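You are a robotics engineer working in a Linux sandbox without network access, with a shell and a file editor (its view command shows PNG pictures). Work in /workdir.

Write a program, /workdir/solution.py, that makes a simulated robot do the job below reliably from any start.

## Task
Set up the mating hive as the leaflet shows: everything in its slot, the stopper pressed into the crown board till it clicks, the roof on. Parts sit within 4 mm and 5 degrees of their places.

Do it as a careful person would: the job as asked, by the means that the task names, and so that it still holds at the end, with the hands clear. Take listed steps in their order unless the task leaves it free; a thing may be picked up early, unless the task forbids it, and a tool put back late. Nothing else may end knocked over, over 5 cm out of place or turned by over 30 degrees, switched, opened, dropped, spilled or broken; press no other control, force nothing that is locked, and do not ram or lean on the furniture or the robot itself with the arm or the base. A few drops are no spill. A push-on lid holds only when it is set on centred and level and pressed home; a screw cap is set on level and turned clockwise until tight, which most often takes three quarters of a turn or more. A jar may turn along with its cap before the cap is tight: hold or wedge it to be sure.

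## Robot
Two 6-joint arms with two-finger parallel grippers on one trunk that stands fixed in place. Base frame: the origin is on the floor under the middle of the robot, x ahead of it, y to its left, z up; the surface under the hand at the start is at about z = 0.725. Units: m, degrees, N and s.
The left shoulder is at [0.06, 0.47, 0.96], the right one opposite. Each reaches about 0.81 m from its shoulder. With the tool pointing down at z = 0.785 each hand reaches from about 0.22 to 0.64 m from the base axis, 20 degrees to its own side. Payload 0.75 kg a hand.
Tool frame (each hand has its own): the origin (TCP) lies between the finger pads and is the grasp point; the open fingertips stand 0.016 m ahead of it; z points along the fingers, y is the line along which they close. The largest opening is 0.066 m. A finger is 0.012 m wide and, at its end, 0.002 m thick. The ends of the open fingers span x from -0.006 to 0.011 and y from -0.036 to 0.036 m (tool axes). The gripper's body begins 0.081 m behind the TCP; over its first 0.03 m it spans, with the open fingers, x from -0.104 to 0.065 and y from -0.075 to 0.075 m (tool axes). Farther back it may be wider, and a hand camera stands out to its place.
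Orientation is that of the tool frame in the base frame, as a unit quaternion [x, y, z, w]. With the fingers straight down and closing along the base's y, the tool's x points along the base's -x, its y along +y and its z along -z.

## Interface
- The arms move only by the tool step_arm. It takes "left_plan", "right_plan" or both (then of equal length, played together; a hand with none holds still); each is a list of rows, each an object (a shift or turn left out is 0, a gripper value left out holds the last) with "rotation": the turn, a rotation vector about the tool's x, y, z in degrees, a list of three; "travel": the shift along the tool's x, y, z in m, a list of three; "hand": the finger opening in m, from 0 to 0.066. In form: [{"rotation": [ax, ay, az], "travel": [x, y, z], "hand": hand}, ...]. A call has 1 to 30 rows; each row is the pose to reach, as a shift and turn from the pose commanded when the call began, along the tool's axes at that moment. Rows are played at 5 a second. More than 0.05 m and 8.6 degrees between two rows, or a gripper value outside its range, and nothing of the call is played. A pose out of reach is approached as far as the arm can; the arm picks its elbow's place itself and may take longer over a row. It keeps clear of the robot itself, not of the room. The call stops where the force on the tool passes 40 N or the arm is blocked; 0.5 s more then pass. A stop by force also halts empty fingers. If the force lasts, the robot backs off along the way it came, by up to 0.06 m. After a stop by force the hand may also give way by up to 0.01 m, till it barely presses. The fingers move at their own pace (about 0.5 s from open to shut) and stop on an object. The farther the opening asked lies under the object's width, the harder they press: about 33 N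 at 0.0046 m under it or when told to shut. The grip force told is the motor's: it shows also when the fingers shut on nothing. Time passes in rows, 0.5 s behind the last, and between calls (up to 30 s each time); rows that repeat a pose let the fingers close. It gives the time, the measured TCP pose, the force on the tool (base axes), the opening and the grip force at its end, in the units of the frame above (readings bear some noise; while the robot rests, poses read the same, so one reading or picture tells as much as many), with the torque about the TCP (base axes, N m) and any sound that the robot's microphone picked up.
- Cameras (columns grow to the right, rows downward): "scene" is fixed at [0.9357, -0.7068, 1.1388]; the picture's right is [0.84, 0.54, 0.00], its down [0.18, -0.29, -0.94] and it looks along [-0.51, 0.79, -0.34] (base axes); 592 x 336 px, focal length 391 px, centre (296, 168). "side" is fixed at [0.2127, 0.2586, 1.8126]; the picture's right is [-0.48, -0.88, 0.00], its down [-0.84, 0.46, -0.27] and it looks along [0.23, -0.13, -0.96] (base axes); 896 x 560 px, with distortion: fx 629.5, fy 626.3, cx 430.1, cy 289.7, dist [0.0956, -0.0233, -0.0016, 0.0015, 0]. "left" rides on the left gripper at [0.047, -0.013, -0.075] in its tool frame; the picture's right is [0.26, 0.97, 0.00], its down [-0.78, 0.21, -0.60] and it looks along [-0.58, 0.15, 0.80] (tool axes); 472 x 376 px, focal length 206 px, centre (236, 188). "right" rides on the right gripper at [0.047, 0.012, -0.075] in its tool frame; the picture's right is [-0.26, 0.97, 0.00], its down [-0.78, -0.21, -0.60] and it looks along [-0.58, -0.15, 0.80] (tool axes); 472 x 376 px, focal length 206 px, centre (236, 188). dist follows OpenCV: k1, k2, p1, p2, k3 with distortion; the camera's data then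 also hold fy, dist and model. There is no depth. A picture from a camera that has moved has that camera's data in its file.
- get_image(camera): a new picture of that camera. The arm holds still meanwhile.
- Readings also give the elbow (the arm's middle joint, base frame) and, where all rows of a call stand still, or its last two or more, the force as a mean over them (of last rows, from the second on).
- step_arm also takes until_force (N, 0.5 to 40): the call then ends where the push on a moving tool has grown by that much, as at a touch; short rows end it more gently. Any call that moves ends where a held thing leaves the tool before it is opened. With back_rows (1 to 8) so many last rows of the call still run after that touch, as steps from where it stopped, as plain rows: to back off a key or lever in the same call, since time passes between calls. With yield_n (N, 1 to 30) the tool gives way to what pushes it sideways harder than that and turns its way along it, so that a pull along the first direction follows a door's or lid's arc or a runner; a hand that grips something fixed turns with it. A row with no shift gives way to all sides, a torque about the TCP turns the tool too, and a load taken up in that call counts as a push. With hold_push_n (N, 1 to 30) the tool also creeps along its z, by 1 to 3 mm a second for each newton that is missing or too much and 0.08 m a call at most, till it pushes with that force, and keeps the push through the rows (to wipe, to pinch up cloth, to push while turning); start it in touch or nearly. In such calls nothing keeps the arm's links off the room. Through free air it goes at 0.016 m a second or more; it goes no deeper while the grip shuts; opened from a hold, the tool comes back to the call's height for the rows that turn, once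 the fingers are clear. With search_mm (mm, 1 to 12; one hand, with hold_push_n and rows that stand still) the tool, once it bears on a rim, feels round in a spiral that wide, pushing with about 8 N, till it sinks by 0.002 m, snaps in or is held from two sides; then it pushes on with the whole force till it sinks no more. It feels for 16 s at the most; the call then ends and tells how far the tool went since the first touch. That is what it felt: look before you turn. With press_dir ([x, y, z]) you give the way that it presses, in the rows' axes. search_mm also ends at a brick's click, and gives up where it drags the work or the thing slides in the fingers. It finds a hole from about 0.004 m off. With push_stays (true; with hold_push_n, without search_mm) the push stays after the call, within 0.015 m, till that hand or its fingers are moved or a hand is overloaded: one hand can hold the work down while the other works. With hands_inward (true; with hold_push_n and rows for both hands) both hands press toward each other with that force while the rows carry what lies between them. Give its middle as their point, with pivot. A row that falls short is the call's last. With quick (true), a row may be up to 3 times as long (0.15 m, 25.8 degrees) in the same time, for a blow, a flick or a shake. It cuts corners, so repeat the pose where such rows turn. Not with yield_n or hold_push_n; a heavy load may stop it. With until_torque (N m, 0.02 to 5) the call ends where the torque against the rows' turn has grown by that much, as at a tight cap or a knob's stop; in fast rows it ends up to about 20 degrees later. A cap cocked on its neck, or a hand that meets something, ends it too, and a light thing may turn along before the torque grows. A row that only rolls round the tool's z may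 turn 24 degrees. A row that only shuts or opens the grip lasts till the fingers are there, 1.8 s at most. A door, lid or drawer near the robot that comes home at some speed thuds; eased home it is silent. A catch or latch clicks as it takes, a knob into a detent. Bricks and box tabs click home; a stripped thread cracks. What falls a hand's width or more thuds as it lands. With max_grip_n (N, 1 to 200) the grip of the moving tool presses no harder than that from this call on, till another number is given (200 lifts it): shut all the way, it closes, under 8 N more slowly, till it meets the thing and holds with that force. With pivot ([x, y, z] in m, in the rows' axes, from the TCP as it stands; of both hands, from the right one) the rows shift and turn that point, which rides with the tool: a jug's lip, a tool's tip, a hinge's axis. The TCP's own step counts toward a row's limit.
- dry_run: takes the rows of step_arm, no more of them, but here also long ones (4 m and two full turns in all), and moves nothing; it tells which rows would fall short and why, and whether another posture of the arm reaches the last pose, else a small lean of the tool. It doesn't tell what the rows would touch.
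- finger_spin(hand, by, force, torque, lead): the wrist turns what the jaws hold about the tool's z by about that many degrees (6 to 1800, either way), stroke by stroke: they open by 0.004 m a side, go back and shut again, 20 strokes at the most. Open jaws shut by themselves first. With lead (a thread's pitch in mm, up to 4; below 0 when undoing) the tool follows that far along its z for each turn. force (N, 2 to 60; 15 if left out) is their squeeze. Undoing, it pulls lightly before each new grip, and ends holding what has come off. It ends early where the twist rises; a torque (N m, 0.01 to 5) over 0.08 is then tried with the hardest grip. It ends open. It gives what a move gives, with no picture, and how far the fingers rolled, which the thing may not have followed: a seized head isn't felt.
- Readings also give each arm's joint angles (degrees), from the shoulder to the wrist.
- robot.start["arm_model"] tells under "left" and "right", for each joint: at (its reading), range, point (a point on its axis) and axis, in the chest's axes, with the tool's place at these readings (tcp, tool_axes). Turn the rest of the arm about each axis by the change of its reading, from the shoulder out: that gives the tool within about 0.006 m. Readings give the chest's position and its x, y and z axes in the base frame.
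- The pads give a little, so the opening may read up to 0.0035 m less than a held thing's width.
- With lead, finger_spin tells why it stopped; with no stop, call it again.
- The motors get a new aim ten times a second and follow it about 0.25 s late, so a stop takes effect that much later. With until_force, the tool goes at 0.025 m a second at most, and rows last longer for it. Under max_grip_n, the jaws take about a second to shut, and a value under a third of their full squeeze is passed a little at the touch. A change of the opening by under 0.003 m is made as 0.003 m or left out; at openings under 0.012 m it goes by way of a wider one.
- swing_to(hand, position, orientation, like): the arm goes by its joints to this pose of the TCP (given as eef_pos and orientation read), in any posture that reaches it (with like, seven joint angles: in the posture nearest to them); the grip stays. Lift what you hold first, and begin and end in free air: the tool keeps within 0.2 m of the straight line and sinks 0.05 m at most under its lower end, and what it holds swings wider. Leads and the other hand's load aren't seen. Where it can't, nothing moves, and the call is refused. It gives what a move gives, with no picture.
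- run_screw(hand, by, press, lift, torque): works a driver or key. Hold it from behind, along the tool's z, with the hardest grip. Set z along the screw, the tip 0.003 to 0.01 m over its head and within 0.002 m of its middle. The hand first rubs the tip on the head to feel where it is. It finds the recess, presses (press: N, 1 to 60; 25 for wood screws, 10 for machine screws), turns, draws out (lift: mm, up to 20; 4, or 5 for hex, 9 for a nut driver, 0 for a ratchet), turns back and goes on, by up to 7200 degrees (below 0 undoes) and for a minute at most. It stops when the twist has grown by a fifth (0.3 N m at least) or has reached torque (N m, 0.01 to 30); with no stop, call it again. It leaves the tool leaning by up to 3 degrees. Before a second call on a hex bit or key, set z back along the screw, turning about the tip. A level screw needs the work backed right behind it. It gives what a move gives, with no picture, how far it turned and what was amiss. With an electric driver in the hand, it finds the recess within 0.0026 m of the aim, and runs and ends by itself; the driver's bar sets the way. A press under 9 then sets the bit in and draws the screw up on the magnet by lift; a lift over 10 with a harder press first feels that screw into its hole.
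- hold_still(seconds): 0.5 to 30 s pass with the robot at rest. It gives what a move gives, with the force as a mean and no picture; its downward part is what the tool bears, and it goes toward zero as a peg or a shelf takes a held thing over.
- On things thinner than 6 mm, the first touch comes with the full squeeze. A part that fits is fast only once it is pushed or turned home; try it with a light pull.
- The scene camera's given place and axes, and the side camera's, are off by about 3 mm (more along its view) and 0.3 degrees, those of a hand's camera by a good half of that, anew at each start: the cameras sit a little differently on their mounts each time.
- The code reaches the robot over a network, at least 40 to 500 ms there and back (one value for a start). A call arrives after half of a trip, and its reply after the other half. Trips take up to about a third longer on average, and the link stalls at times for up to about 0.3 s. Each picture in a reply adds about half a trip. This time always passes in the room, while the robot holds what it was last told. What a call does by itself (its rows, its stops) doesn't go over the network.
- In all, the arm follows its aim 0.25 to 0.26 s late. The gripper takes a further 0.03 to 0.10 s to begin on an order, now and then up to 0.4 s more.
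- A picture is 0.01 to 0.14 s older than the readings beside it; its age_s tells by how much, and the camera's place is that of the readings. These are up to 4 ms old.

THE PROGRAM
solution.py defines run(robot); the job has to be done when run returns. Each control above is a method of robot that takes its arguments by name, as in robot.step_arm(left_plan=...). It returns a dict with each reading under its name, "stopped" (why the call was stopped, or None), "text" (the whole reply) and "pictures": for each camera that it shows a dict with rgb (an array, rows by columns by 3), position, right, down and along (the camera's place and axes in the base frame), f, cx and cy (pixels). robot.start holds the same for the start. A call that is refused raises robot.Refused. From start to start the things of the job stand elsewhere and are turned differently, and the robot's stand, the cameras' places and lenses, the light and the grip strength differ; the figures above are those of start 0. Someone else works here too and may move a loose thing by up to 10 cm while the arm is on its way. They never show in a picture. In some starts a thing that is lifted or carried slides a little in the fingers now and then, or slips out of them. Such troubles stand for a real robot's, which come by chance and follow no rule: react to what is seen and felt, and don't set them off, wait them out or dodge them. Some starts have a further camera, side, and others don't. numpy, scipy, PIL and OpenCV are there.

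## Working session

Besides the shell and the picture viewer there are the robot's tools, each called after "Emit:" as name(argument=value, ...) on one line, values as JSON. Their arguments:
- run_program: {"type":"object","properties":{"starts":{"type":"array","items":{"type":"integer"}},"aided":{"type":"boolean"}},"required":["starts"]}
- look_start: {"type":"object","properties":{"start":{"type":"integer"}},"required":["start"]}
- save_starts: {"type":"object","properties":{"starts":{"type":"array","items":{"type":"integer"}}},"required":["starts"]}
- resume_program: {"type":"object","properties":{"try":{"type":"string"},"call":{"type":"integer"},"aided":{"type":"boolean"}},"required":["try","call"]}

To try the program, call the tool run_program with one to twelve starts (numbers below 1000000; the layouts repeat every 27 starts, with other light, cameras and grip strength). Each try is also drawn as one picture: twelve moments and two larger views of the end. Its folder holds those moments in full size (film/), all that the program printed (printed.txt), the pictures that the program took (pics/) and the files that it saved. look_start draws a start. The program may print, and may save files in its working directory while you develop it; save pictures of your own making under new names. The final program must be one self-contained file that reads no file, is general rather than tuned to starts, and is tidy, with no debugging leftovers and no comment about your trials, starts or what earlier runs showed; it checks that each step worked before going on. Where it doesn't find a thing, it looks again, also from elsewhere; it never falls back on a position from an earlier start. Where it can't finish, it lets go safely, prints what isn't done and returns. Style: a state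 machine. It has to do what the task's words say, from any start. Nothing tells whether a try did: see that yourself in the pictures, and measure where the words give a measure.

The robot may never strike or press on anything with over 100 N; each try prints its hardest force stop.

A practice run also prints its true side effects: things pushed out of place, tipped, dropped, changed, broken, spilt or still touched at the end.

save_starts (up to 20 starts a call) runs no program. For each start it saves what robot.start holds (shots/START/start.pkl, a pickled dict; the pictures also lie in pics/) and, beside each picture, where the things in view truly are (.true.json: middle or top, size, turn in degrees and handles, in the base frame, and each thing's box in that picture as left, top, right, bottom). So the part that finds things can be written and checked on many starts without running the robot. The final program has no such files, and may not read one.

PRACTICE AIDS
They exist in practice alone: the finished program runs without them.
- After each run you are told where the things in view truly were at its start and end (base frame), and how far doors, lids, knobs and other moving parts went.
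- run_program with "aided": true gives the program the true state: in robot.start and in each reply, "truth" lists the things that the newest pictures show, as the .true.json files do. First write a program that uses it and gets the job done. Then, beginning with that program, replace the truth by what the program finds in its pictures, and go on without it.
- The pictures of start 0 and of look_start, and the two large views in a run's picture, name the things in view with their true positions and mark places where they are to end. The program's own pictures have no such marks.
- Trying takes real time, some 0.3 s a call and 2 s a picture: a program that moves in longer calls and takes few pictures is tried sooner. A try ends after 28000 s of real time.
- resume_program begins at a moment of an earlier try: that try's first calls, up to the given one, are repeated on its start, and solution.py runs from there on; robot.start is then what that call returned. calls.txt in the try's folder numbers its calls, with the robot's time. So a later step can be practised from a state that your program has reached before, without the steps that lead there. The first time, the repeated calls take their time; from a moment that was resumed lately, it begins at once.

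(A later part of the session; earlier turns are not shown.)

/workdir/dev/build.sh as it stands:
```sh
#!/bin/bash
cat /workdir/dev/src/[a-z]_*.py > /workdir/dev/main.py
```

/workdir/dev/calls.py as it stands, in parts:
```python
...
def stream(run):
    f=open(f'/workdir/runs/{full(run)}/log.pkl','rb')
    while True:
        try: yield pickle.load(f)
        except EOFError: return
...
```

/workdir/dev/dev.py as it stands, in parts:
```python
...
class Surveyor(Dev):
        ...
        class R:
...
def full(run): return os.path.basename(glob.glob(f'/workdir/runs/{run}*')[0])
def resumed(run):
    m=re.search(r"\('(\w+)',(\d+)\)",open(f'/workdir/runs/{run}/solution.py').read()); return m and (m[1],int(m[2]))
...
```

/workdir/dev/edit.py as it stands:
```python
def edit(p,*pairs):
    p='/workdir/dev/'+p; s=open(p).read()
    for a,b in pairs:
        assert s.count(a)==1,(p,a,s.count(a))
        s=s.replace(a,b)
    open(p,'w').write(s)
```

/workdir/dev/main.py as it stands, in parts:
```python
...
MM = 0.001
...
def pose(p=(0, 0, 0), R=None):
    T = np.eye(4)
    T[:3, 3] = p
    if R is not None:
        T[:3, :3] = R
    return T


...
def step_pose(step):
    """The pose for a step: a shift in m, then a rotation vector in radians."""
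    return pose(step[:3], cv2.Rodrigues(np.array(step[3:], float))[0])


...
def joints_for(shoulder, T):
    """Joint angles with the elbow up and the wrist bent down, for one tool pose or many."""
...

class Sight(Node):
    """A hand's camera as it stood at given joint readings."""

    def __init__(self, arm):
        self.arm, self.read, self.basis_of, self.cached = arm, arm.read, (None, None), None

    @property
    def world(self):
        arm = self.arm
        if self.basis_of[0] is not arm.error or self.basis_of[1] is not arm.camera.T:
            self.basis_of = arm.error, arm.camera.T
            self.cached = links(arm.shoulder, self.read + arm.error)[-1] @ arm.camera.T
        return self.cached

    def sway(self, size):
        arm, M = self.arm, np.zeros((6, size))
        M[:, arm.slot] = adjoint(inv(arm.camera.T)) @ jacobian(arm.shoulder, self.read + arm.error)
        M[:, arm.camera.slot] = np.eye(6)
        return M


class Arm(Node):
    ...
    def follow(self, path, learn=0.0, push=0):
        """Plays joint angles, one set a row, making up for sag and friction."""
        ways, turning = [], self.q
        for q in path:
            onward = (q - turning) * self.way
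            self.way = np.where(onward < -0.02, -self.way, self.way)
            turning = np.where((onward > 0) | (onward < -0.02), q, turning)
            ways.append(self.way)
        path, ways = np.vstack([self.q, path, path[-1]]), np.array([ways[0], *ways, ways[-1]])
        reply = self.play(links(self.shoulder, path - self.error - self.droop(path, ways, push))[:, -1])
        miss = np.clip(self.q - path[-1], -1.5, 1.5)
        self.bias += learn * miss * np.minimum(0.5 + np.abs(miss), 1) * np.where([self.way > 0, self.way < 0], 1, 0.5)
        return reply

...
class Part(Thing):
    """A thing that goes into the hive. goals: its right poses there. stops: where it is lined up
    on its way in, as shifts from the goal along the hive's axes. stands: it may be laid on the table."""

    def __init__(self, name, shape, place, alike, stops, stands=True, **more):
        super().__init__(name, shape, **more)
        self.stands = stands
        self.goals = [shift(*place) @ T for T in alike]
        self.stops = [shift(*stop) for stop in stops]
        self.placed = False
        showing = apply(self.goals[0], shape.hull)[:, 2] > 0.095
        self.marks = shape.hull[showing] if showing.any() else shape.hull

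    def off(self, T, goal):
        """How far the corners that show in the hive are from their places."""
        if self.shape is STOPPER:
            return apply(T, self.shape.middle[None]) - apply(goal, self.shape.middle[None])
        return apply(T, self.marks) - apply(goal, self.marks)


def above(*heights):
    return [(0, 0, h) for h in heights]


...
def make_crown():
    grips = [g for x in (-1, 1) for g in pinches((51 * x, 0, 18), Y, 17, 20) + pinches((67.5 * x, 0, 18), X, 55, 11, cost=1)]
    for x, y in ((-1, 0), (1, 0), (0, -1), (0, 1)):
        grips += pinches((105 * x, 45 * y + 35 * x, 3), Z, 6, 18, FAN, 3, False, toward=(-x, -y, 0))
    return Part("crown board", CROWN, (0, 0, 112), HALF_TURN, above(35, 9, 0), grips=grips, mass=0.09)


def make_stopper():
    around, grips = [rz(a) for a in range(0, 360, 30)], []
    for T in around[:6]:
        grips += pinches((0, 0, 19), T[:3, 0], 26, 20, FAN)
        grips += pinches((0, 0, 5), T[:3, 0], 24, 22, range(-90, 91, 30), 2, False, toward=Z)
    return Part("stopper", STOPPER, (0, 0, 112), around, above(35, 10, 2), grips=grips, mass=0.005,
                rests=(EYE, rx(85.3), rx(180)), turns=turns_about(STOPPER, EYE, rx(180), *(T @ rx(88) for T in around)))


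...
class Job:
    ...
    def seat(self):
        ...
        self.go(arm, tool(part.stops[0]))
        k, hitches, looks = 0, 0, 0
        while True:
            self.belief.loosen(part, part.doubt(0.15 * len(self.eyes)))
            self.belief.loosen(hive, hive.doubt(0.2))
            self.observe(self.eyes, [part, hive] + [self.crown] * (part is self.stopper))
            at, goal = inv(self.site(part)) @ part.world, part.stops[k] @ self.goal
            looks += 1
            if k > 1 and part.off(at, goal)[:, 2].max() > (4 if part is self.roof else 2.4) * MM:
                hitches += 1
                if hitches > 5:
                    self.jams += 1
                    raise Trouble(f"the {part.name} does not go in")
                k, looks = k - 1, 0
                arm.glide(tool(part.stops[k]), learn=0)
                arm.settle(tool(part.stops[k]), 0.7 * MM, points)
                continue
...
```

```bash
cd /workdir/dev; sed -n 74,100p /workdir/runs/043_start12/log.txt | cut -c1-240; echo; sed -n 142,223p /workdir/runs/043_start12/log.txt | cut -c1-200
```

```text
Taking the fondant feeder
 153   389s take left fondant feeder tilt 30 q [-54.  61.  40. -25.  60.  56.] w 8.0
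 157   404s match l hive 0.61/91 holder 0.60/113 feeder 0.84/193 holder 0.59/20 stoppe 0.68/36 fr1 0.74/241 fr2 0.78/163 fr3 0.65/103  1.2s hive[-5.  2.  0.] y+1 t0/0 holder[-3.  3.  0.] y+0 t0/0
 160   411s match l feeder 0.74/207  0.2s feeder[-4.  2.  0.] y+0 t0/0
 162   416s    lower True [-0.5  0.7 -0.9] miss 0.9 F [-4.8  6.2  0.9]
 163   418s    width 7.6
 166   423s match l feeder 0.52/104  0.1s feeder[-4.  0.  1.] y+1 t0/0
   [169] stopped in row 5 (left hand): the force on the tool passed its limit at 40 N (the readings are from after the stop); the commanded pose is now the measured one
Trouble: the left arm was stopped: stopped in row 5 (left hand): the force on the tool passed its limit at 40 N (the readings are from after the stop); the commanded pose is now the measured one
 170   436s match l feeder 0.50/114  0.2s feeder[-4.  2.  0.] y+1 t6/6
   [173] stopped in row 5 (left hand): the force on the tool passed its limit at 40 N (the readings are from after the stop); the commanded pose is now the measured one
Trouble: the left arm was stopped: stopped in row 5 (left hand): the force on the tool passed its limit at 40 N (the readings are from after the stop); the commanded pose is now the measured one
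 176   449s match l feeder 0.58/109  0.2s feeder[-4.  0.  0.] y+1 t11/11
 180   458s match lr feeder 0.56/211 hive 0.55/267 | off [ -1.3   2.5 128. ] [-0.2 -0.5  0.1]  0.6s feeder[-5.  2.  1.] y+1 t1/0 hive[-5.  1.  0.] y+1 t0/0
 187   473s    lower True [-0.2  0.9 -2.5] miss 1.8 F [-4.3  3.7 -3.5]
 189   473s match lr feeder 0.59/207 hive 0.53/259 | off [ -0.8   0.6 106.2] [ 0.1  0.3 -0.1]  0.6s feeder[-5.  2.  1.] y+1 t0/0 hive[-5.  1.  0.] y+1 t0/0
 196   487s    lower True [-0.4  1.2 -2.6] miss 2.2 F [-2.5  3.7 -2.6]
 198   487s match lr feeder 0.61/186 hive 0.54/256 | off [-1.7  0.9 99.8] [ 0.   0.5 -0.1]  0.5s feeder[-4.  1.  1.] y+1 t0/1 hive[-5.  1.  0.] y+1 t0/0
 201   491s match lr feeder 0.57/204 hive 0.52/260 | off [  0.5  -0.1 103.8] [-0.1 -0.1 -0.2]  0.5s feeder[-5.  2.  0.] y+1 t0/0 hive[-5.  1.  0.] y+1 t0/0
 203   496s    lower True [-0.1 -0.2 -1.2] miss 0.8 F [-0.1  0.7 -1.4]
 205   496s match lr feeder 0.62/172 hive 0.57/264 | off [ 0.2 -0.5 95. ] [-0.2  0.   0.2]  0.5s feeder[-5.  1.  2.] y+1 t0/0 hive[-6.  1.  0.] y+1 t0/0
 207   502s    lower True [-0.  -0.2  0.9] miss 0.5 F [ 0.6 -0.3 -0.9]
 209   502s match lr feeder 0.60/168 hive 0.57/269 | off [ 0.1 -0.1 91.7] [ 0.  -0.   0.2]  0.6s feeder[-5.  2.  1.] y+1 t0/0 hive[-6.  1.  0.] y+1 t0/0
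 210   506s    lower True [ 0.1  0.4 -0.4] miss 0.6 F [ 0.1 -0.3 -1.8]
 212   506s match lr feeder 0.64/163 hive 0.55/278 | off [-0.   0.6 84. ] [ 0.1 -0.  -0. ]  0.5s feeder[-5.  1.  1.] y+1 t0/0 hive[-6.  1.  0.] y+1 t0/0
 216   517s    lower True [ 0.1 -0.3  0.8] miss 0.7 F [-0.3  0.1 -0.3]
 218   517s match lr feeder 0.64/86 hive 0.62/379 | off [0.4 0.2 0.2] [ 0.1 -0.2  0.2]  0.5s feeder[-5.  1. -0.] y+1 t0/0 hive[-6.  0.  0.] y+1 t0/0

Taking the comb frame 3
 368   793s take right comb frame 3 tilt 30 q [ 32.  35.  89. -20.  28.  35.] w 18.0
 370   798s match r holder 0.64/337 fr3 0.88/215 fr4 0.65/143  0.4s holder[-2.  0.  0.] y+0 t0/0 holder[-3.  2.  0.] y+1 t0/0
 373   804s match r fr3 0.61/132 holder 0.65/307  0.3s fr3[-3.  2.  1.] y+0 t0/0 holder[-2.  1.  0.] y+0 t0/0
 376   811s    lower True [-0.   0.3 -1. ] miss 0.5 F [ 4.4  3.  -2.6]
 377   813s    width 17.1
 380   819s match r fr3 0.51/124  0.1s fr3[-1.  2. -1.] y+1 t1/0
 386   842s match rl fr3 0.48/363 hive 0.75/612 | off [  0.5  -1.4 121.6] [-0.1  0.5 -0. ]  0.6s fr3[-7.  2.  1.] y+0 t0/1 hive[-8.  2.  0.] y+0 t0/0
 394   861s    lower True [-0.5  0.5 -0.3] miss 0.8 F [0.4 0.1 1.6]
 396   861s match rl fr3 0.47/268 hive 0.73/457 | off [-1.8 -1.7 19.2] [-0.1  0.1  0.1]  0.5s fr3[-9.  2.  1.] y+0 t0/0 hive[-8.  3.  0.] y+0 t0/0
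 402   870s match rl fr3 0.43/255 hive 0.74/469 | off [ 1.9  0.3 23.3] [-0.8 -0.3 -0.2]  0.5s fr3[-10.   2.   1.] y+0 t1/0 hive[-9.  3.  0.] y+0 t0/0
 408   879s match rl fr3 0.42/282 hive 0.73/463 | off [-0.3  1.4 22.1] [ 0.4 -0.  -0.1]  0.6s fr3[-10.   1.   1.] y+0 t0/1 hive[-9.  3.  0.] y+0 t0/0
 412   888s    lower True [-0.1  0.6 -0.2] miss 0.8 F [ 0.2 -1.2  2.4]
 414   888s match rl fr3 0.52/263 hive 0.74/453 | off [-0.5 -0.  11.8] [ 0.  -0.2 -0.1]  0.6s fr3[-10.   2.   2.] y+0 t0/1 hive[-9.  3.  0.] y+0 t0/0
 419   899s    lower True [-0.4 -0.1  0.9] miss 0.9 F [-0.3  0.5  1.9]
 421   899s match rl fr3 0.48/224 hive 0.72/471 | off [-0.3 -1.7  7.6] [-0.6  0.3  0.1]  0.7s fr3[-9.  2.  2.] y-0 t1/1 hive[-8.  3.  0.] y-0 t0/0
 426   910s    lower True [0.9 0.9 2.2] miss 2.1 F [-2.7 -3.9  3.8]
 428   910s match rl fr3 0.46/218 hive 0.71/507 | off [ 0.3 -1.7  2.4] [-0.9 -0.1  0.2]  0.5s fr3[-10.   1.   1.] y-0 t1/0 hive[-8.  3.  0.] y-0 t0/0
 435   921s match rl fr3 0.45/220 hive 0.71/514 | off [ 0.2 -0.9  5.8] [-0.3 -0.1  0.2]  0.5s fr3[-9.  2.  1.] y-0 t0/1 hive[-8.  3.  0.] y-0 t0/0
 439   930s    lower True [0.7 1.7 2.1] miss 3.2 F [-1.6 -3.2  6.9]
 441   930s match rl fr3 0.49/210 hive 0.70/456 | off [ 0.  -1.3  1.9] [-0.5 -0.2  0.8]  0.5s fr3[-9.  2.  1.] y+0 t1/0 hive[-8.  3.  0.] y+0 t0/0
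 448   941s match rl fr3 0.42/219 hive 0.72/474 | off [ 0.3 -1.1  6.6] [-0.2  0.   0.1]  0.5s fr3[-10.   2.   1.] y+0 t0/1 hive[-8.  3.  0.] y+0 t0/0
 453   952s    lower True [0.3 0.7 2. ] miss 1.4 F [-1.1 -0.9  8.6]
 455   952s match rl fr3 0.46/194 hive 0.69/463 | off [-0.2 -2.1  2.2] [-0.6 -0.1  0.2]  0.4s fr3[-10.   1.   1.] y-0 t1/0 hive[-7.  3.  0.] y-0 t0/0
 461   961s match rl fr3 0.42/217 hive 0.72/486 | off [ 0.3 -0.9  6.1] [-0.2  0.1  0.3]  0.5s fr3[-10.   1.   1.] y-0 t0/1 hive[-8.  3.  0.] y+0 t0/0
 467   973s    lower True [0.2 0.5 1.9] miss 0.9 F [-3.3 -6.7  5. ]
 469   973s match rl fr3 0.44/187 hive 0.69/461 | off [-0.6 -2.3  2.5] [-1.  -0.   0.2]  0.4s fr3[-10.   1.   1.] y+0 t1/0 hive[-8.  3.  0.] y+0 t0/0
 476   984s match rl fr3 0.43/182 hive 0.71/464 | off [-0.6 -1.   6.5] [-0.2  0.   0.5]  0.5s fr3[-9.  2.  2.] y+0 t0/1 hive[-8.  3.  0.] y+1 t0/0
 481   995s    lower False [0.6 0.4 2.6] miss 1.5 F [-1.1 -1.2  6.6]
 483   995s match rl fr3 0.43/177 hive 0.69/454 | off [-0.3  2.4  2.4] [-0.8  0.1  0.2]  0.6s fr3[-8.  5.  1.] y-0 t1/0 hive[-8.  3.  0.] y+1 t0/0
 486   999s match rl fr3 0.43/200 hive 0.68/473 | off [-0.1 -1.7  7.8] [-0.3  0.3 -0.2]  0.7s fr3[-10.   2.   1.] y-0 t0/1 hive[-9.  3.  0.] y-0 t0/0
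 491  1010s    lower False [0.1 0.8 2.6] miss 1.7 F [-2.6 -5.1  5.4]
 493  1010s match rl fr3 0.44/149 hive 0.69/465 | off [-0.9 -3.5  3. ] [-0.8 -0.1  0.2]  0.6s fr3[-11.   0.   2.] y+0 t1/0 hive[-8.  3.  0.] y+0 t0/0
Trouble: the comb frame 3 does not go in
 496  1018s match r fr3 0.29/76  0.1s fr3[-12.   1.   1.] y-0 t1/0
 499  1021s match rl fr3 0.56/371 hive 0.74/612 | off [  2.6   2.6 111.4] [ 0.6 -0.6  0.7]  0.6s fr3[-8.  3.  1.] y+1 t1/1 hive[-7.  3.  0.] y+0 t0/0
 510  1044s    lower True [0.4 0.4 1.5] miss 0.8 F [ 0.2  0.3 -3. ]
 512  1044s match rl fr3 0.45/285 hive 0.72/507 | off [-0.8 -0.7 22. ] [-0.4  0.3  0.1]  0.7s fr3[-10.   2.   1.] y-0 t1/1 hive[-9.  3.  0.] y-0 t0/0
 517  1055s    lower True [-0.6 -0.8 -3.4] miss 1.8 F [0.6 2.1 0.6]
 519  1055s match rl fr3 0.41/196 hive 0.69/473 | off [-1.4 -1.3  8.9] [ 1.4  0.4 -0.2]  0.5s fr3[-11.   1.   2.] y-0 t1/2 hive[-8.  3.  0.] y-0 t0/0
 525  1064s match rl fr3 0.44/241 hive 0.72/462 | off [ 0.3 -0.3 13.1] [0.1 0.3 0.1]  0.5s fr3[-10.   2.   1.] y+1 t0/1 hive[-8.  3.  0.] y+0 t0/0
 529  1074s    lower True [-0.5  0.6 -0.5] miss 1.0 F [ 2.2  6.2 -3.4]
 531  1074s match rl fr3 0.47/184 hive 0.68/461 | off [-0.6 -3.   6.4] [-0.4  0.3  0.2]  0.5s fr3[-11.   1.   1.] y+0 t1/1 hive[-8.  3.  0.] y-0 t0/0
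 535  1079s match rl fr3 0.49/159 hive 0.68/462 | off [-0.7 -3.2  6.2] [-0.1  0.1  0.2]  0.5s fr3[-12.  -0.   1.] y-0 t0/1 hive[-8.  3.  0.] y+1 t0/0
 541  1088s match rl fr3 0.45/145 hive 0.69/455 | off [-1.7 -3.2  7.3] [-0.1  0.6  0.4]  0.4s fr3[-12.  -1.   1.] y-1 t1/2 hive[-7.  3.  0.] y-0 t0/0
 547  1097s match rl fr3 0.47/141 hive 0.69/456 | off [-0.8 -1.4  5.6] [0.1 0.1 0.3]  0.4s fr3[-10.   0.   2.] y-0 t0/2 hive[-8.  2.  0.] y+0 t0/0
 552  1108s    lower False [0.7 1.7 2.4] miss 2.8 F [-0.6 -0.2  5.8]
 554  1108s match rl fr3 0.49/141 hive 0.67/450 | off [-0.5 -4.   2.2] [-0.5 -0.1  0.8]  0.5s fr3[-11.  -0.   1.] y-0 t0/0 hive[-8.  3.  0.] y-0 t0/0
 560  1116s match rl fr3 0.48/152 hive 0.71/446 | off [ 0.3 -0.9  6. ] [-0.5 -0.3  0.6]  0.4s fr3[-10.   1.   1.] y-0 t1/0 hive[-8.  2.  0.] y+0 t0/0
 565  1127s    lower False [0.9 1.1 2.8] miss 2.2 F [-2.4 -3.   5.2]
 567  1127s match rl fr3 0.54/148 hive 0.68/448 | off [ 0.3 -0.7  2.7] [ 0.  -0.4  0.5]  0.5s fr3[-9.  1.  1.] y-1 t0/1 hive[-8.  3.  0.] y-0 t0/0
 571  1133s match rl fr3 0.49/148 hive 0.72/450 | off [-0.3 -0.3  6.2] [-0.4  0.3  0.3]  0.5s fr3[-9.  2.  0.] y-0 t0/1 hive[-9.  3.  0.] y+0 t0/0
 574  1140s    lower True [0.7 1.2 2.1] miss 2.3 F [-0.3  1.1  4.3]
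 576  1140s match rl fr3 0.53/137 hive 0.69/440 | off [-0.  -1.2  2. ] [-0.4 -0.2  0.6]  0.6s fr3[-9.  1.  1.] y-0 t0/1 hive[-8.  3.  0.] y+0 t0/0
 581  1147s match rl fr3 0.48/154 hive 0.71/458 | off [ 0.5 -1.3  6.6] [-0.7 -0.1  0.2]  0.6s fr3[-10.   1.   1.] y-1 t1/1 hive[-9.  3.  0.] y-0 t0/0
 585  1157s    lower True [1.3 0.8 1.8] miss 1.8 F [-3.2 -6.4  4.6]
 587  1157s match rl fr3 0.57/135 hive 0.70/437 | off [ 0.1 -1.5  1.9] [-0.9 -0.2  0.6]  0.5s fr3[-9.  2.  1.] y+0 t1/1 hive[-9.  2.  0.] y+1 t0/0
 594  1168s match rl fr3 0.54/155 hive 0.70/449 | off [ 0.2 -2.4  4.5] [-0.3 -0.2  0.5]  0.5s fr3[-10.   1.   0.] y-0 t0/1 hive[-9.  3.  0.] y+0 t0/0
 600  1176s match rl fr3 0.47/168 hive 0.71/442 | off [-0.7 -0.6  6.3] [-0.3  0.2 -0. ]  0.6s fr3[-10.   0.   0.] y-1 t0/2 hive[-9.  3.  0.] y+0 t0/0
 605  1188s    lower True [0.5 1.  2.3] miss 2.0 F [-2.4 -1.7  4.9]
 607  1188s match rl fr3 0.58/139 hive 0.70/415 | off [-0.  -0.6  2.8] [ 0.1 -0.1  0.6]  0.5s fr3[-10.   1.   1.] y-0 t0/2 hive[-9.  3.  0.] y-0 t0/0
 613  1197s match rl fr3 0.54/145 hive 0.69/435 | off [ 0.2 -1.   4.7] [-0.3 -0.2  0.5]  0.4s fr3[-10.   1.   1.] y+0 t0/1 hive[-10.   3.   0.] y-0 t0/0
 617  1206s    lower True [0.2 0.7 2.1] miss 1.4 F [-3.8 -4.9  4.6]
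 619  1206s match rl fr3 0.59/127 hive 0.68/408 | off [-0.2 -1.1  2. ] [-0.6 -0.1  0.4]  0.5s fr3[-10.   2.   1.] y-0 t1/2 hive[-9.  3.  0.] y+1 t0/0
Trouble: the comb frame 3 does not go in
 622  1213s match r fr3 0.18/70  0.1s fr3[-12.   1.  -6.] y+0 t1/2
 625  1228s match rl fr3 0.58/306 hive 0.76/552 | off [  1.9   0.4 108.1] [0.1 0.5 0. ]  0.4s fr3[-10.   2.   0.] y-0 t0/2 hive[-9.  2.  0.] y+1 t0/0
 631  1242s    lower True [ 0.6  0.3 -0.4] miss 0.9 F [-0.6  0.6  1.7]
 633  1242s match rl fr3 0.37/264 hive 0.72/482 | off [-0.2 -0.5 19.4] [-0.1  0.2  0.5]  0.5s fr3[-12.   0.   1.] y+1 t0/1 hive[-10.   1.   0.] y+0 t0/0
 640  1256s    lower True [-0.4  0.8  1. ] miss 1.1 F [-0.5 -0.8 -3.6]
 642  1256s match rl fr3 0.36/203 hive 0.72/449 | off [-0.8  2.2 13.8] [ 1.9  0.2 -0.1]  0.6s fr3[-12.  -0.   1.] y+0 t2/3 hive[-10.   1.   0.] y+0 t0/0
 646  1262s match rl fr3 0.35/258 hive 0.73/450 | off [-0.7 -0.1 18.1] [-0.1  0.7 -0.4]  0.5s fr3[-11.   0.   1.] y-0 t1/1 hive[-10.   2.   0.] y+0 t0/0
 651  1273s    lower True [-0.6  0.1 -3.1] miss 1.3 F [-0.5  0.2  0.7]
 653  1273s match rl fr3 0.41/193 hive 0.69/429 | off [-0.3 -0.6  8.8] [0.6 0.1 0.4]  0.5s fr3[-12.   1.   2.] y+0 t1/2 hive[-11.   2.   0.] y-0 t0/0
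 657  1282s    lower True [ 0.2 -0.4 -0.9] miss 0.7 F [ 4.6 10.  -3.5]
 659  1282s match rl fr3 0.45/170 hive 0.69/417 | off [ 0.1 -1.   6. ] [-0.3  0.3 -0.4]  0.4s fr3[-12.   1.   1.] y-1 t0/1 hive[-11.   2.   0.] y-0 t0/0
 666  1296s    lower True [0.5 1.6 1.8] miss 2.5 F [-2.8 -3.8  6.2]
 668  1296s match rl fr3 0.53/133 hive 0.68/382 | off [-0.9 -1.9  2.3] [-0.8  0.   0.6]  0.5s fr3[-13.   1.   1.] y-0 t1/0 hive[-10.   2.   0.] y+0 t0/0
 675  1307s match rl fr3 0.43/155 hive 0.67/414 | off [-0.2 -1.3  5.9] [-0.1  0.1 -0.1]  0.5s fr3[-14.   1.   1.] y-1 t0/1 hive[-11.   2.   0.] y+0 t0/0
 679  1316s    lower True [0.5 1.3 1.9] miss 2.6 F [-1.2 -3.6  7.4]
 681  1316s match rl fr3 0.54/114 hive 0.66/389 | off [-1.  -4.9  2.2] [-0.2 -0.   0.7]  0.6s fr3[-15.  -1.   1.] y-0 t0/0 hive[-11.   3.   0.] y-0 t0/0
 689  1331s match rl fr3 0.72/281 hive 0.73/763 | off [ 0.4 -2.2  0.9] [0.6 0.1 0.6]  0.5s fr3[-12.   1.  -0.] y+0 t1/0 hive[-10.   3.   0.] y-0 t0/0
```

```bash
cd /workdir/dev; sed -n 127,209p /workdir/runs/043_start9/log.txt | cut -c1-190 | awk 'NR<36 || NR>58'; cat calls.py
```

```text
Taking the comb frame 2
 312   585s take right comb frame 2 tilt 41 q [ 39.  38.  90. -54.  29.  79.] w 18.0
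 314   589s match r holder 0.56/274 feeder 0.63/14 fr2 0.51/115 fr3 0.63/160 fr4 0.61/193  0.7s holder[ 0. -1.  0.] y-0 t0/0 feeder[ 0. -1.  0.] y-0 t0/0
 317   594s match r fr2 0.50/121 holder 0.56/172  0.3s fr2[-1.  0.  1.] y-1 t1/0 holder[-0. -1.  0.] y-1 t0/0
 320   599s    lower True [0.4 0.1 0.9] miss 0.6 F [-2.9 -2.8  0.6]
 321   600s    width 17.2
 324   606s match r fr2 0.53/123  0.1s fr2[-1.  0.  0.] y-0 t0/0
 327   610s match rl fr2 0.46/331 hive 0.68/744 | off [  0.9  -0.2 112.2] [ 0.1 -0.  -0.1]  0.6s fr2[-0. -1.  1.] y-0 t0/0 hive[ 0. -1.  0.] y-0 t0/0
 332   620s    lower True [-0.2 -0.6 -2.2] miss 1.2 F [1.2 1.8 1.2]
 334   620s match rl fr2 0.25/186 hive 0.63/613 | off [-0.  -1.4 16.5] [-0.1 -0.  -0.1]  0.6s fr2[-1. -0.  1.] y-0 t0/0 hive[ 0. -2.  0.] y-0 t0/0
 340   630s    lower True [-0.   0.2  1.5] miss 0.7 F [-1.3 -0.8  0.6]
 342   630s match rl fr2 0.23/189 hive 0.62/585 | off [-0.2  0.7 14.2] [0.7 0.1 0.1]  0.5s fr2[-2. -2.  1.] y-0 t1/1 hive[ 0. -2.  0.] y-0 t0/0
 349   637s match rl fr2 0.26/221 hive 0.65/600 | off [ 0.9  1.4 18.9] [ 0.4  0.2 -0.3]  0.4s fr2[-1. -1.  1.] y-1 t0/1 hive[ 0. -2.  0.] y-0 t0/0
 353   644s    lower True [-0.2  0.1 -0.4] miss 0.5 F [ 6.9  9.3 -1.9]
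 355   644s match rl fr2 0.26/195 hive 0.63/576 | off [-0.2 -0.1 12.1] [ 0.1  0.1 -0.3]  0.5s fr2[-1. -1.  1.] y-1 t0/0 hive[ 0. -2.  0.] y-0 t0/0
 356   646s    lower True [ 0.1 -0.1  1.4] miss 0.7 F [ 0.  -1.1  0.5]
 358   646s match rl fr2 0.30/175 hive 0.63/552 | off [-0.5 -1.4  8.3] [-0.5  0.1 -0.5]  0.5s fr2[-2. -1.  1.] y-1 t1/0 hive[-0. -2.  0.] y-0 t0/0
 365   656s    lower True [-0.4  0.9  2.3] miss 1.8 F [-4.7 -6.6  2.2]
 367   656s match rl fr2 0.30/140 hive 0.61/528 | off [-1.2 -1.4  2.4] [-0.5  0.3 -0. ]  0.5s fr2[-3. -2.  1.] y-0 t1/1 hive[-0. -2.  0.] y-0 t0/0
 374   664s match rl fr2 0.33/151 hive 0.63/536 | off [-0.7 -1.3  4.4] [-0.4  0.   0. ]  0.5s fr2[-3. -1.  1.] y-1 t0/0 hive[ 0. -1.  0.] y+0 t0/0
 381   675s    lower True [0.3 1.6 2.2] miss 2.5 F [-3.  -2.8  5.2]
 383   675s match rl fr2 0.34/134 hive 0.60/535 | off [-1.5 -1.5  2.2] [-0.8  0.2  0.2]  0.4s fr2[-3. -2.  1.] y-1 t1/0 hive[-1. -1.  0.] y+0 t0/0
 390   682s match rl fr2 0.28/131 hive 0.61/543 | off [-0.6 -1.2  2.9] [-0.1  0.2 -0.1]  0.4s fr2[-1. -1.  1.] y-1 t0/1 hive[ 0. -2.  0.] y+0 t0/0
 396   691s    lower True [0.3 1.1 1.8] miss 1.6 F [-5.2 -4.   7.2]
 398   691s match rl fr2 0.32/122 hive 0.59/539 | off [-0.9 -1.3  2. ] [-0.7 -0.1  0.3]  0.5s fr2[-2. -1.  1.] y-0 t1/0 hive[-0. -1.  0.] y+0 t0/0
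 405   699s match rl fr2 0.32/144 hive 0.59/557 | off [-0.9 -0.7  6.5] [-0.1 -0.1  0.3]  0.5s fr2[-3. -1.  2.] y-0 t0/1 hive[-0. -1.  0.] y+0 t0/0
 412   709s    lower True [0.4 0.8 1.8] miss 1.1 F [-3.3 -2.   5.9]
 414   709s match rl fr2 0.41/109 hive 0.59/535 | off [-0.6 -1.9  2.2] [-1.  -0.  -0.2]  0.5s fr2[-2. -1.  1.] y-1 t1/0 hive[-0. -1.  0.] y-1 t0/0
 421   717s match rl fr2 0.32/106 hive 0.60/521 | off [-0.7 -2.2  2.8] [-0.3  0.1 -0. ]  0.5s fr2[-3. -1.  1.] y-1 t0/1 hive[-1. -1.  0.] y-1 t0/0
 427   723s match rl fr2 0.30/112 hive 0.60/536 | off [-0.3 -4.3  4.6] [-0.7  0.  -0.5]  0.3s fr2[-3. -1.  2.] y-1 t1/0 hive[-0. -1.  0.] y-0 t0/0
 433   729s match rl fr2 0.42/116 hive 0.60/548 | off [-0.2 -1.2  4.9] [-0.3 -0.1  0. ]  0.5s fr2[-3. -1.  1.] y-1 t0/1 hive[-1. -1.  0.] y-0 t0/0
 437   736s    lower False [0.8 0.5 3.1] miss 1.7 F [ 2.3  6.6 -2.3]
 439   736s match rl fr2 0.39/99 hive 0.58/546 | off [0.  0.  3.1] [-0.2 -0.1 -0.2]  0.5s fr2[-2. -1.  1.] y-1 t0/1 hive[-0. -0.  0.] y+0 t0/0
Trouble: the comb frame 2 does not go in
 442   742s match r fr2 0.38/101  0.1s fr2[-3. -0.  1.] y-1 t1/1
 535   846s match rl fr2 0.50/68 hive 0.63/602 | off [-0.6 -0.2  2.6] [ 0.   0.1 -0.2]  0.4s fr2[-3. -2.  1.] y-1 t0/1 hive[-1. -2.  0.] y-0 t0/0
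Trouble: the comb frame 2 does not go in
 538   852s match r fr2 0.49/113  0.1s fr2[-2. -3.  1.] y-1 t0/1
 542   857s match rl fr2 0.49/335 hive 0.67/700 | off [  3.2   4.1 108.9] [ 0.7 -0.5  0.2]  0.5s fr2[-1. -2.  1.] y-0 t1/1 hive[-1. -2.  0.] y-0 t0/0
 552   874s    lower True [0.1 0.3 1.6] miss 0.7 F [1.  0.7 1.1]
 554   874s match rl fr2 0.23/193 hive 0.64/722 | off [-1.2  1.1 16.2] [0.4 0.2 0. ]  0.6s fr2[-2. -2.  1.] y-1 t0/2 hive[-1. -2.  0.] y-0 t0/0
 559   882s    lower True [ 0.1 -0.6  0.9] miss 0.9 F [0.2 0.8 1.2]
 561   882s match rl fr2 0.24/182 hive 0.65/710 | off [ 0.5  0.3 13.5] [0.2 0.  0.2]  0.4s fr2[-1. -2.  1.] y-1 t0/1 hive[-0. -2.  0.] y-0 t0/0
 563   885s    lower True [-0.4  0.3 -1.8] miss 1.0 F [-3.7 -5.9  0.9]
 565   885s match rl fr2 0.26/112 hive 0.63/637 | off [-0.8 -0.3  4.5] [-0.1  0.2  0. ]  0.4s fr2[-1. -2.  1.] y-1 t0/1 hive[-0. -2.  0.] y-0 t0/0
 572   896s    lower True [0.2 1.  2.2] miss 1.6 F [ 4.1  7.  -1.7]
 574   896s match rl fr2 0.27/96 hive 0.63/619 | off [-0.9 -0.2  2. ] [-0.8  0.1 -0.1]  0.5s fr2[-1. -2.  1.] y-0 t1/0 hive[-0. -2.  0.] y-0 t0/0
 581   903s match rl fr2 0.23/118 hive 0.63/650 | off [-0.8  0.4  6.8] [0.4 0.2 0.4]  0.7s fr2[-1. -2.  1.] y-1 t0/1 hive[-0. -2.  0.] y-0 t0/0
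 587   913s    lower True [-0.   0.   2.1] miss 0.9 F [ 6.7  8.9 -0.7]
 589   913s match rl fr2 0.30/87 hive 0.61/628 | off [-0.3 -1.7  2. ] [-0.8  0.2 -0.1]  0.6s fr2[-2. -1.  1.] y-0 t1/0 hive[-0. -1.  0.] y-0 t0/0
 596   921s match rl fr2 0.27/136 hive 0.64/656 | off [-0.4  1.1  9.1] [ 0.3  0.  -0.1]  0.4s fr2[-1. -1.  1.] y-0 t0/1 hive[-0. -2.  0.] y-0 t0/0
 603   928s match rl fr2 0.23/174 hive 0.65/724 | off [-1.3  0.9 14.6] [ 0.1  0.2 -0.4]  0.7s fr2[-1. -1.  1.] y-0 t0/1 hive[ 0. -1.  0.] y+0 t0/0
 609   938s    lower True [-0.  -0.  -1.1] miss 0.6 F [ 4.3  8.4 -3.4]
 611   938s match rl fr2 0.27/107 hive 0.62/644 | off [-0.4 -0.2  5.1] [-0.3  0.3 -0.1]  0.6s fr2[-2. -2.  1.] y-1 t0/1 hive[-0. -1.  0.] y+0 t0/0
 614   943s    lower True [0.7 0.5 1.9] miss 1.3 F [-5.6 -7.6  2.8]
 616   943s match rl fr2 0.32/83 hive 0.63/632 | off [0.  0.4 2.1] [-0.4 -0.2 -0.1]  0.5s fr2[-1. -1.  1.] y-1 t0/1 hive[-0. -2.  0.] y+0 t0/0
 622   949s match rl fr2 0.32/105 hive 0.64/651 | off [-0.2 -0.6  5.4] [ 0.   0.  -0.1]  0.5s fr2[-2. -2.  0.] y-1 t0/1 hive[ 0. -1.  0.] y+0 t0/0
 626   955s    lower True [0.7 0.6 1.8] miss 1.5 F [-1.9 -1.5  5.7]
 628   955s match rl fr2 0.34/75 hive 0.63/632 | off [-0.6 -0.6  1.7] [-0.6  0.2  0. ]  0.5s fr2[-1. -1.  1.] y-1 t1/0 hive[ 1. -1.  0.] y+0 t0/0
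 636   966s match rl fr2 0.52/149 hive 0.66/1103 | off [ 0.4 -1.   1. ] [-0.1  0.4  0. ]  0.4s fr2[-0. -1.  0.] y+0 t0/0 hive[ 1. -1.  0.] y+0 t0/0
# calls.py RUN n0 n1 [names]
from dev import *
def stream(run):
    f=open(f'/workdir/runs/{full(run)}/log.pkl','rb')
    while True:
        try: yield pickle.load(f)
        except EOFError: return
if __name__=='__main__':
    R=resumed(full(sys.argv[1])); n=(R[1] if R else 0)-1; n0,n1=map(int,sys.argv[2:4]); names=sys.argv[4:]
    for name,a,r in stream(sys.argv[1]):
        if isinstance(r,str): print('   refused',r); continue
        n+=1
        if n>n1: break
        if n<n0: continue
        tr=[(u['name'][:8],u['centre'],u['yaw'],u['tilt']) for u in r.get('truth') or () if any(x in u['name'] for x in names)]
        if name=='get_image': print(n,'pic',a['camera'],tr); continue
        side='left' if 'left_plan' in a or a.get('hand')=='left' else 'right'; plan=a.get(side+'_plan',[{}])
        print(n,'%.1f'%r['clock'],name[:5],side[0],len(plan),(np.array(plan[-1].get('travel',[0,0,0]))*1000).round(0),np.round(plan[-1].get('rotation',[0,0,0]),0),plan[-1].get('hand',''),'->',r[side+'_eef_pos'],'F',r[side+'_ft_force'],'w',r[side+'_width'],r[side+'_grasp_force'],tr,(r['stopped'] or '')[:60])
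```

```bash
cd /workdir/dev; sed -n 1,32p /workdir/runs/043_start12/log.txt | cut -c1-200 | tail -12; python3 calls.py 043_start12 163 180 feeder
```

```text
  28   107s match r holder 0.62/159 holder 0.67/97 stoppe 0.72/37 exclud 0.70/38 fr3 0.65/20 fr4 0.51/51  0.8s hive[-5.  3.  0.] y+1 t0/0 roof[-9. -1. -0.] y+1 t0/0
  28   107s spot entrance slide 2 True 0.61/133 [ 0.41 -0.37  0.73] 7.0s slide[-2.  1.  2.] y+0 t64/64
  28   107s ALL hive[-5.  3.  0.] y+1 t0/0 roof[-9. -1. -0.] y+1 t0/0 holder[-1.  3.  0.] y+0 t0/0 board[-9.  5.  0.] y+0 t0/0 feeder[-3.  3.  0.] y+0 t0/0 holder[-2.  3.  0.] y-0 t0/0 slide[-2.  1.  
Sliding the hive within reach
  28   107s take left mating hive tilt 0 q [-36.  53.  53.   0.  74. -45.] w 14.0
  30   132s match l hive 0.65/356 fr1 0.43/3  0.3s hive[-4.  2.  0.] y+1 t0/0 fr1[-2.  3.  0.] y-0 t1/0
  33   137s match l hive 0.53/277  0.2s hive[-4.  2.  0.] y+1 t0/0
  35   142s    lower True [-0.2  0.6  0.1] miss 0.6 F [ 1.4 -0.6  1.2]
  36   144s    width 13.9
  38   147s match l hive 0.38/193  0.2s hive[-3.  3. -0.] y+0 t0/0
  40   151s match l hive 0.45/193  0.2s hive[-4.  1. -0.] y+1 t0/0
  48   168s match l hive 0.70/539  0.3s hive[-4.  1.  0.] y+1 t0/0
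163 417.7 step_ l 3 [0 0 0] [0 0 0] 0.0 -> [0.3832, -0.1143, 0.8209] F [-2.2, 3.8, 1.8] w 0.0076 32.8 [('fondant ', [0.386, -0.109, 0.774], -101.0, 0)] 
164 420.0 step_ l 7 [-29.   6. -40.] [-2. -2.  0.]  -> [0.3824, -0.1147, 0.8405] F [4.8, -6.6, -5.5] w 0.0076 33.2 [('fondant ', [0.384, -0.109, 0.793], -101.0, 0)] 
165 422.6 step_ l 8 [-26.   3. -43.] [-0. -0. -0.]  -> [0.3829, -0.1156, 0.8931] F [8.0, -11.7, -4.1] w 0.0076 33.2 [('fondant ', [0.385, -0.109, 0.845], -101.0, 0)] 
166 pic left [('fondant ', [0.385, -0.109, 0.845], -101.0, 0)]
167 429.2 step_ r 19 [-242.  147.   94.] [-50.  23.  70.]  -> [0.5434, -0.1819, 1.0263] F [-5.4, -1.6, -0.6] w 0.0659 0.0 [('fondant ', [0.385, -0.11, 0.847], -101.0, 0)] 
168 433.7 step_ r 18 [  9.  -9. 105.] [12. 19. 47.]  -> [0.5361, -0.0938, 0.9538] F [8.9, 3.6, -2.1] w 0.0659 0.2 [('fondant ', [0.385, -0.11, 0.849], -101.0, 0)] 
169 435.7 step_ l 22 [  93.   80. -128.] [-32.   1. -53.]  -> [0.3732, -0.0994, 0.8824] F [-5.9, 6.4, -2.7] w 0.0076 32.8 [('fondant ', [0.372, -0.089, 0.835], -101.0, 6)] stopped in row 5 (left hand): the force on the tool passed i
170 pic left [('fondant ', [0.373, -0.09, 0.836], -101.0, 6)]
171 440.5 step_ r 11 [ 29.  -8. -54.] [-13.  -4.  43.]  -> [0.5503, -0.1319, 0.9895] F [8.2, 3.1, -0.7] w 0.0659 0.0 [('fondant ', [0.373, -0.09, 0.835], -101.0, 6)] 
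172 441.7 swing l 1 [0 0 0] [0 0 0]  -> [0.3724, -0.0981, 0.8764] F [5.2, -6.5, -2.8] w 0.0076 33.1 [('fondant ', [0.371, -0.088, 0.83], -101.0, 6)] 
173 443.6 step_ l 23 [  72.   88. -144.] [-34.  -7. -52.]  -> [0.3649, -0.0838, 0.8601] F [-2.8, 3.1, -2.6] w 0.0076 33.4 [('fondant ', [0.362, -0.07, 0.814], -101.0, 11)] stopped in row 5 (left hand): the force on the tool passed i
174 445.9 step_ l 7 [-14.  -2. -33.] [-1. -1.  0.]  -> [0.3648, -0.0828, 0.8769] F [4.7, -4.7, -5.3] w 0.0076 32.7 [('fondant ', [0.362, -0.069, 0.831], -101.0, 11)] 
175 449.3 step_ l 12 [-16. -15. -61.] [ 2.  2. -1.]  -> [0.3563, -0.072, 0.9635] F [-5.6, 7.4, -6.0] w 0.0076 33.0 [('fondant ', [0.353, -0.057, 0.918], -101.0, 11)] 
176 pic left [('fondant ', [0.353, -0.057, 0.918], -101.0, 11)]
177 452.1 swing l 1 [0 0 0] [0 0 0]  -> [0.3552, -0.0701, 0.9577] F [5.0, -7.8, -2.0] w 0.0076 32.7 [('fondant ', [0.352, -0.055, 0.912], -101.0, 12)] 
178 457.5 step_ l 22 [ 87. 111. -65.] [-35. -13. -51.]  -> [0.4827, 0.0152, 0.9638] F [5.7, -7.1, -2.6] w 0.0076 32.2 [('fondant ', [0.488, 0.022, 0.913], -37.0, 0)] 
179 pic left [('fondant ', [0.488, 0.022, 0.913], -37.0, 0)]
180 pic right [('fondant ', [0.488, 0.022, 0.913], -37.0, 0)]
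```

```bash
cd /workdir/dev; cat > rows.py <<'EOF'
from calls import *
run,k=sys.argv[1],int(sys.argv[2]); R=resumed(full(run)); n=(R[1] if R else 0)-1; last=None
for name,a,r in stream(run):
    if isinstance(r,str): continue
    n+=1
    if n==k:
        side='left' if 'left_plan' in a else 'right'
        T=pose(last[side+'_eef_pos'],Rotation.from_quat(last[side+'_orientation']).as_matrix()); sh=np.array([.06,.47 if side=='left' else -.47,.96])
        print(last[side+'_joint angles'],last[side+'_elbow'])
        for row in a[side+'_plan']:
            P=T@step_pose(np.r_[row['travel'],np.radians(row['rotation'])]); print((P[:3,3]*1000).round(0),joints_for(sh,P).round(1))
        print(r['text']); break
    if name!='get_image': last=r
EOF
python3 rows.py 043_start12 169
```

```text
[55.4, 58.1, 0.0, 32.1, 21.4, 66.5, -50.9] [0.222, 0.2351, 1.068]
[ 385. -115.  900.] [-55.2  57.9  31.7 -21.4  66.9  50.7]
[ 383. -112.  916.] [-55.1  56.2  31.9 -21.3  68.4  50.1]
[ 380. -106.  940.] [-55.1  53.8  32.1 -21.1  70.5  49.4]
[376. -98. 970.] [-54.9  50.6  32.4 -20.9  73.2  48.4]
[ 370.  -88. 1002.] [-54.8  47.1  32.8 -20.7  76.2  47.3]
[ 363.  -77. 1032.] [-54.7  43.8  33.2 -20.5  79.1  46.3]
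[ 357.  -66. 1056.] [-54.6  41.   33.5 -20.4  81.4  45.5]
[ 353.  -59. 1071.] [-54.5  39.2  33.8 -20.3  83.   45. ]
[ 351.  -56. 1077.] [-54.5  38.6  33.9 -20.2  83.5  44.8]
[ 366.  -53. 1065.] [-54.   38.2  36.6 -17.6  80.4  39.7]
[ 384.  -48. 1051.] [-53.5  37.7  39.9 -14.4  76.7  33.4]
[ 394.  -44. 1042.] [-53.1  37.3  42.3 -12.4  74.2  29.4]
[ 405.  -40. 1033.] [-52.8  37.2  44.  -10.2  72.1  25.2]
[ 416.  -35. 1024.] [-52.4  36.7  46.6  -8.   69.3  20.8]
[ 428.  -29. 1015.] [-52.   36.6  48.5  -5.6  66.9  16.1]
[ 438.  -23. 1006.] [-51.5  36.2  51.   -3.4  64.1  11.6]
[448. -17. 998.] [-51.1  36.1  53.   -1.   61.7   6.9]
[465.  -5. 983.] [-50.4  35.6  57.    3.1  57.1  -1.5]
[477.   5. 972.] [-49.8  35.3  60.2   6.5  53.4  -8.1]
[483.  11. 965.] [-49.4  35.   62.2   8.6  51.  -12.4]
[486.  13. 963.] [-49.3  35.   62.9   9.3  50.2 -13.9]
[486.  13. 963.] [-49.3  35.   62.9   9.3  50.2 -13.9]
clock: 435.7
left_eef_pos: [0.3732, -0.0994, 0.8824]
left_orientation: [0.747, 0.623, -0.187, 0.14]
left_ft_force: [-5.9, 6.4, -2.7]
left_moment: [0.07, 0.05, -0.02]
left_width: 0.0076
left_grasp_force: 32.8
left_joint angles: [55.2, 57.8, 0.0, 33.9, 20.9, 70.7, -49.0]
left_elbow: [0.2229, 0.2351, 1.0689]
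right_eef_pos: [0.5359, -0.0937, 0.9542]
right_orientation: [0.607, 0.537, 0.261, -0.525]
right_ft_force: [-1.5, -0.3, -0.3]
right_moment: [-0.06, -0.02, -0.07]
right_width: 0.0659
right_grasp_force: 0.1
right_joint angles: [20.2, 51.5, 0.0, 54.8, 73.8, 80.3, 97.9]
right_elbow: [0.315, -0.3757, 1.1]
left joints allow a turn about the tool's z of: [120.0, -220.0]
chest position: [-0.0001, -0.0, 0.9601]
chest axes: [[1.0, 0.0, 0.0], [0.0, 1.0, 0.0], [0.0, 0.0, 1.0]]
stops so far: 1, the hardest at 40 N
stopped in row 5 (left hand): the force on the tool passed its limit at 40 N (the readings are from after the stop); the commanded pose is now the measured one
```

```bash
cd /workdir/dev; python3 - <<'EOF'
from edit import edit
edit('src/e_arm.py',("""        ways, turning = [], self.q
        for q in path:""","""        path, ways, turning = paced([self.q, *path]), [], self.q
        for q in path:"""),
("""class Sight(Node):""",'''def paced(path):
    """The rows after the first, with more between them where the arm is stretched: there, speed reads as a great force."""
    rows = []
    for a, b in zip(path, path[1:]):
        ease = np.clip((min(a[2], b[2]) - 11) / 48, 0.2, 1) ** 1.5
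        n = int(np.abs((b - a)[1:3] / (6, 9)).max() / ease / 0.7) + 1 if ease < 1 else 1
        rows += [a + (b - a) * (k + 1) / n for k in range(n)]
    return rows


class Sight(Node):'''))
edit('src/h_job.py',("""            if k > 1 and part.off(at, goal)[:, 2].max() > (4 if part is self.roof else 2.4) * MM:""",
"""            if k > 1 and part.off(at, goal)[:, 2].max() > (part.proud if k == len(part.stops) - 1 else 2.4) * MM:"""))
edit('src/f_parts.py',("""    on its way in, as shifts from the goal along the hive's axes. stands: it may be laid on the table.\"\"\"

    def __init__(self, name, shape, place, alike, stops, stands=True, **more):
        super().__init__(name, shape, **more)
        self.stands = stands""","""    on its way in, as shifts from the goal along the hive's axes. stands: it may be laid on the table.
    proud: how many mm too high it may look at its last stop, well short of where it could catch.\"\"\"

    def __init__(self, name, shape, place, alike, stops, stands=True, proud=4.5, **more):
        super().__init__(name, shape, **more)
        self.stands, self.proud = stands, proud"""),
("above(35, 9, 0), grips=grips, mass=0.09)","above(35, 9, 0), proud=3, grips=grips, mass=0.09)"),
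("above(35, 10, 2), grips=grips, mass=0.005,","above(35, 10, 2), proud=2.4, grips=grips, mass=0.005,"))
EOF
./build.sh; python3 -c "
from main import *
for e in (25,32,40,50,58,60):
    print(e,[len(paced([np.array([0,50,e,0,0,0.]),np.array([0,50-d,e,0,0,0.])])) for d in (1,2,3.5,4.5)])"
```

```text
25 [2, 4, 6, 7]
32 [1, 2, 3, 4]
40 [1, 2, 2, 3]
50 [1, 1, 2, 2]
58 [1, 1, 1, 2]
60 [1, 1, 1, 1]
```

```bash
cd /workdir/dev; python3 - <<'EOF'
from edit import edit
edit('src/e_arm.py',("n = int(np.abs((b - a)[1:3] / (6, 9)).max() / ease / 0.7) + 1 if ease < 1 else 1","n = int(np.abs((b - a)[1:3] / (4.5, 6.5)).max() / ease) + 1"))
EOF
./build.sh
```

```text
(no output)
```

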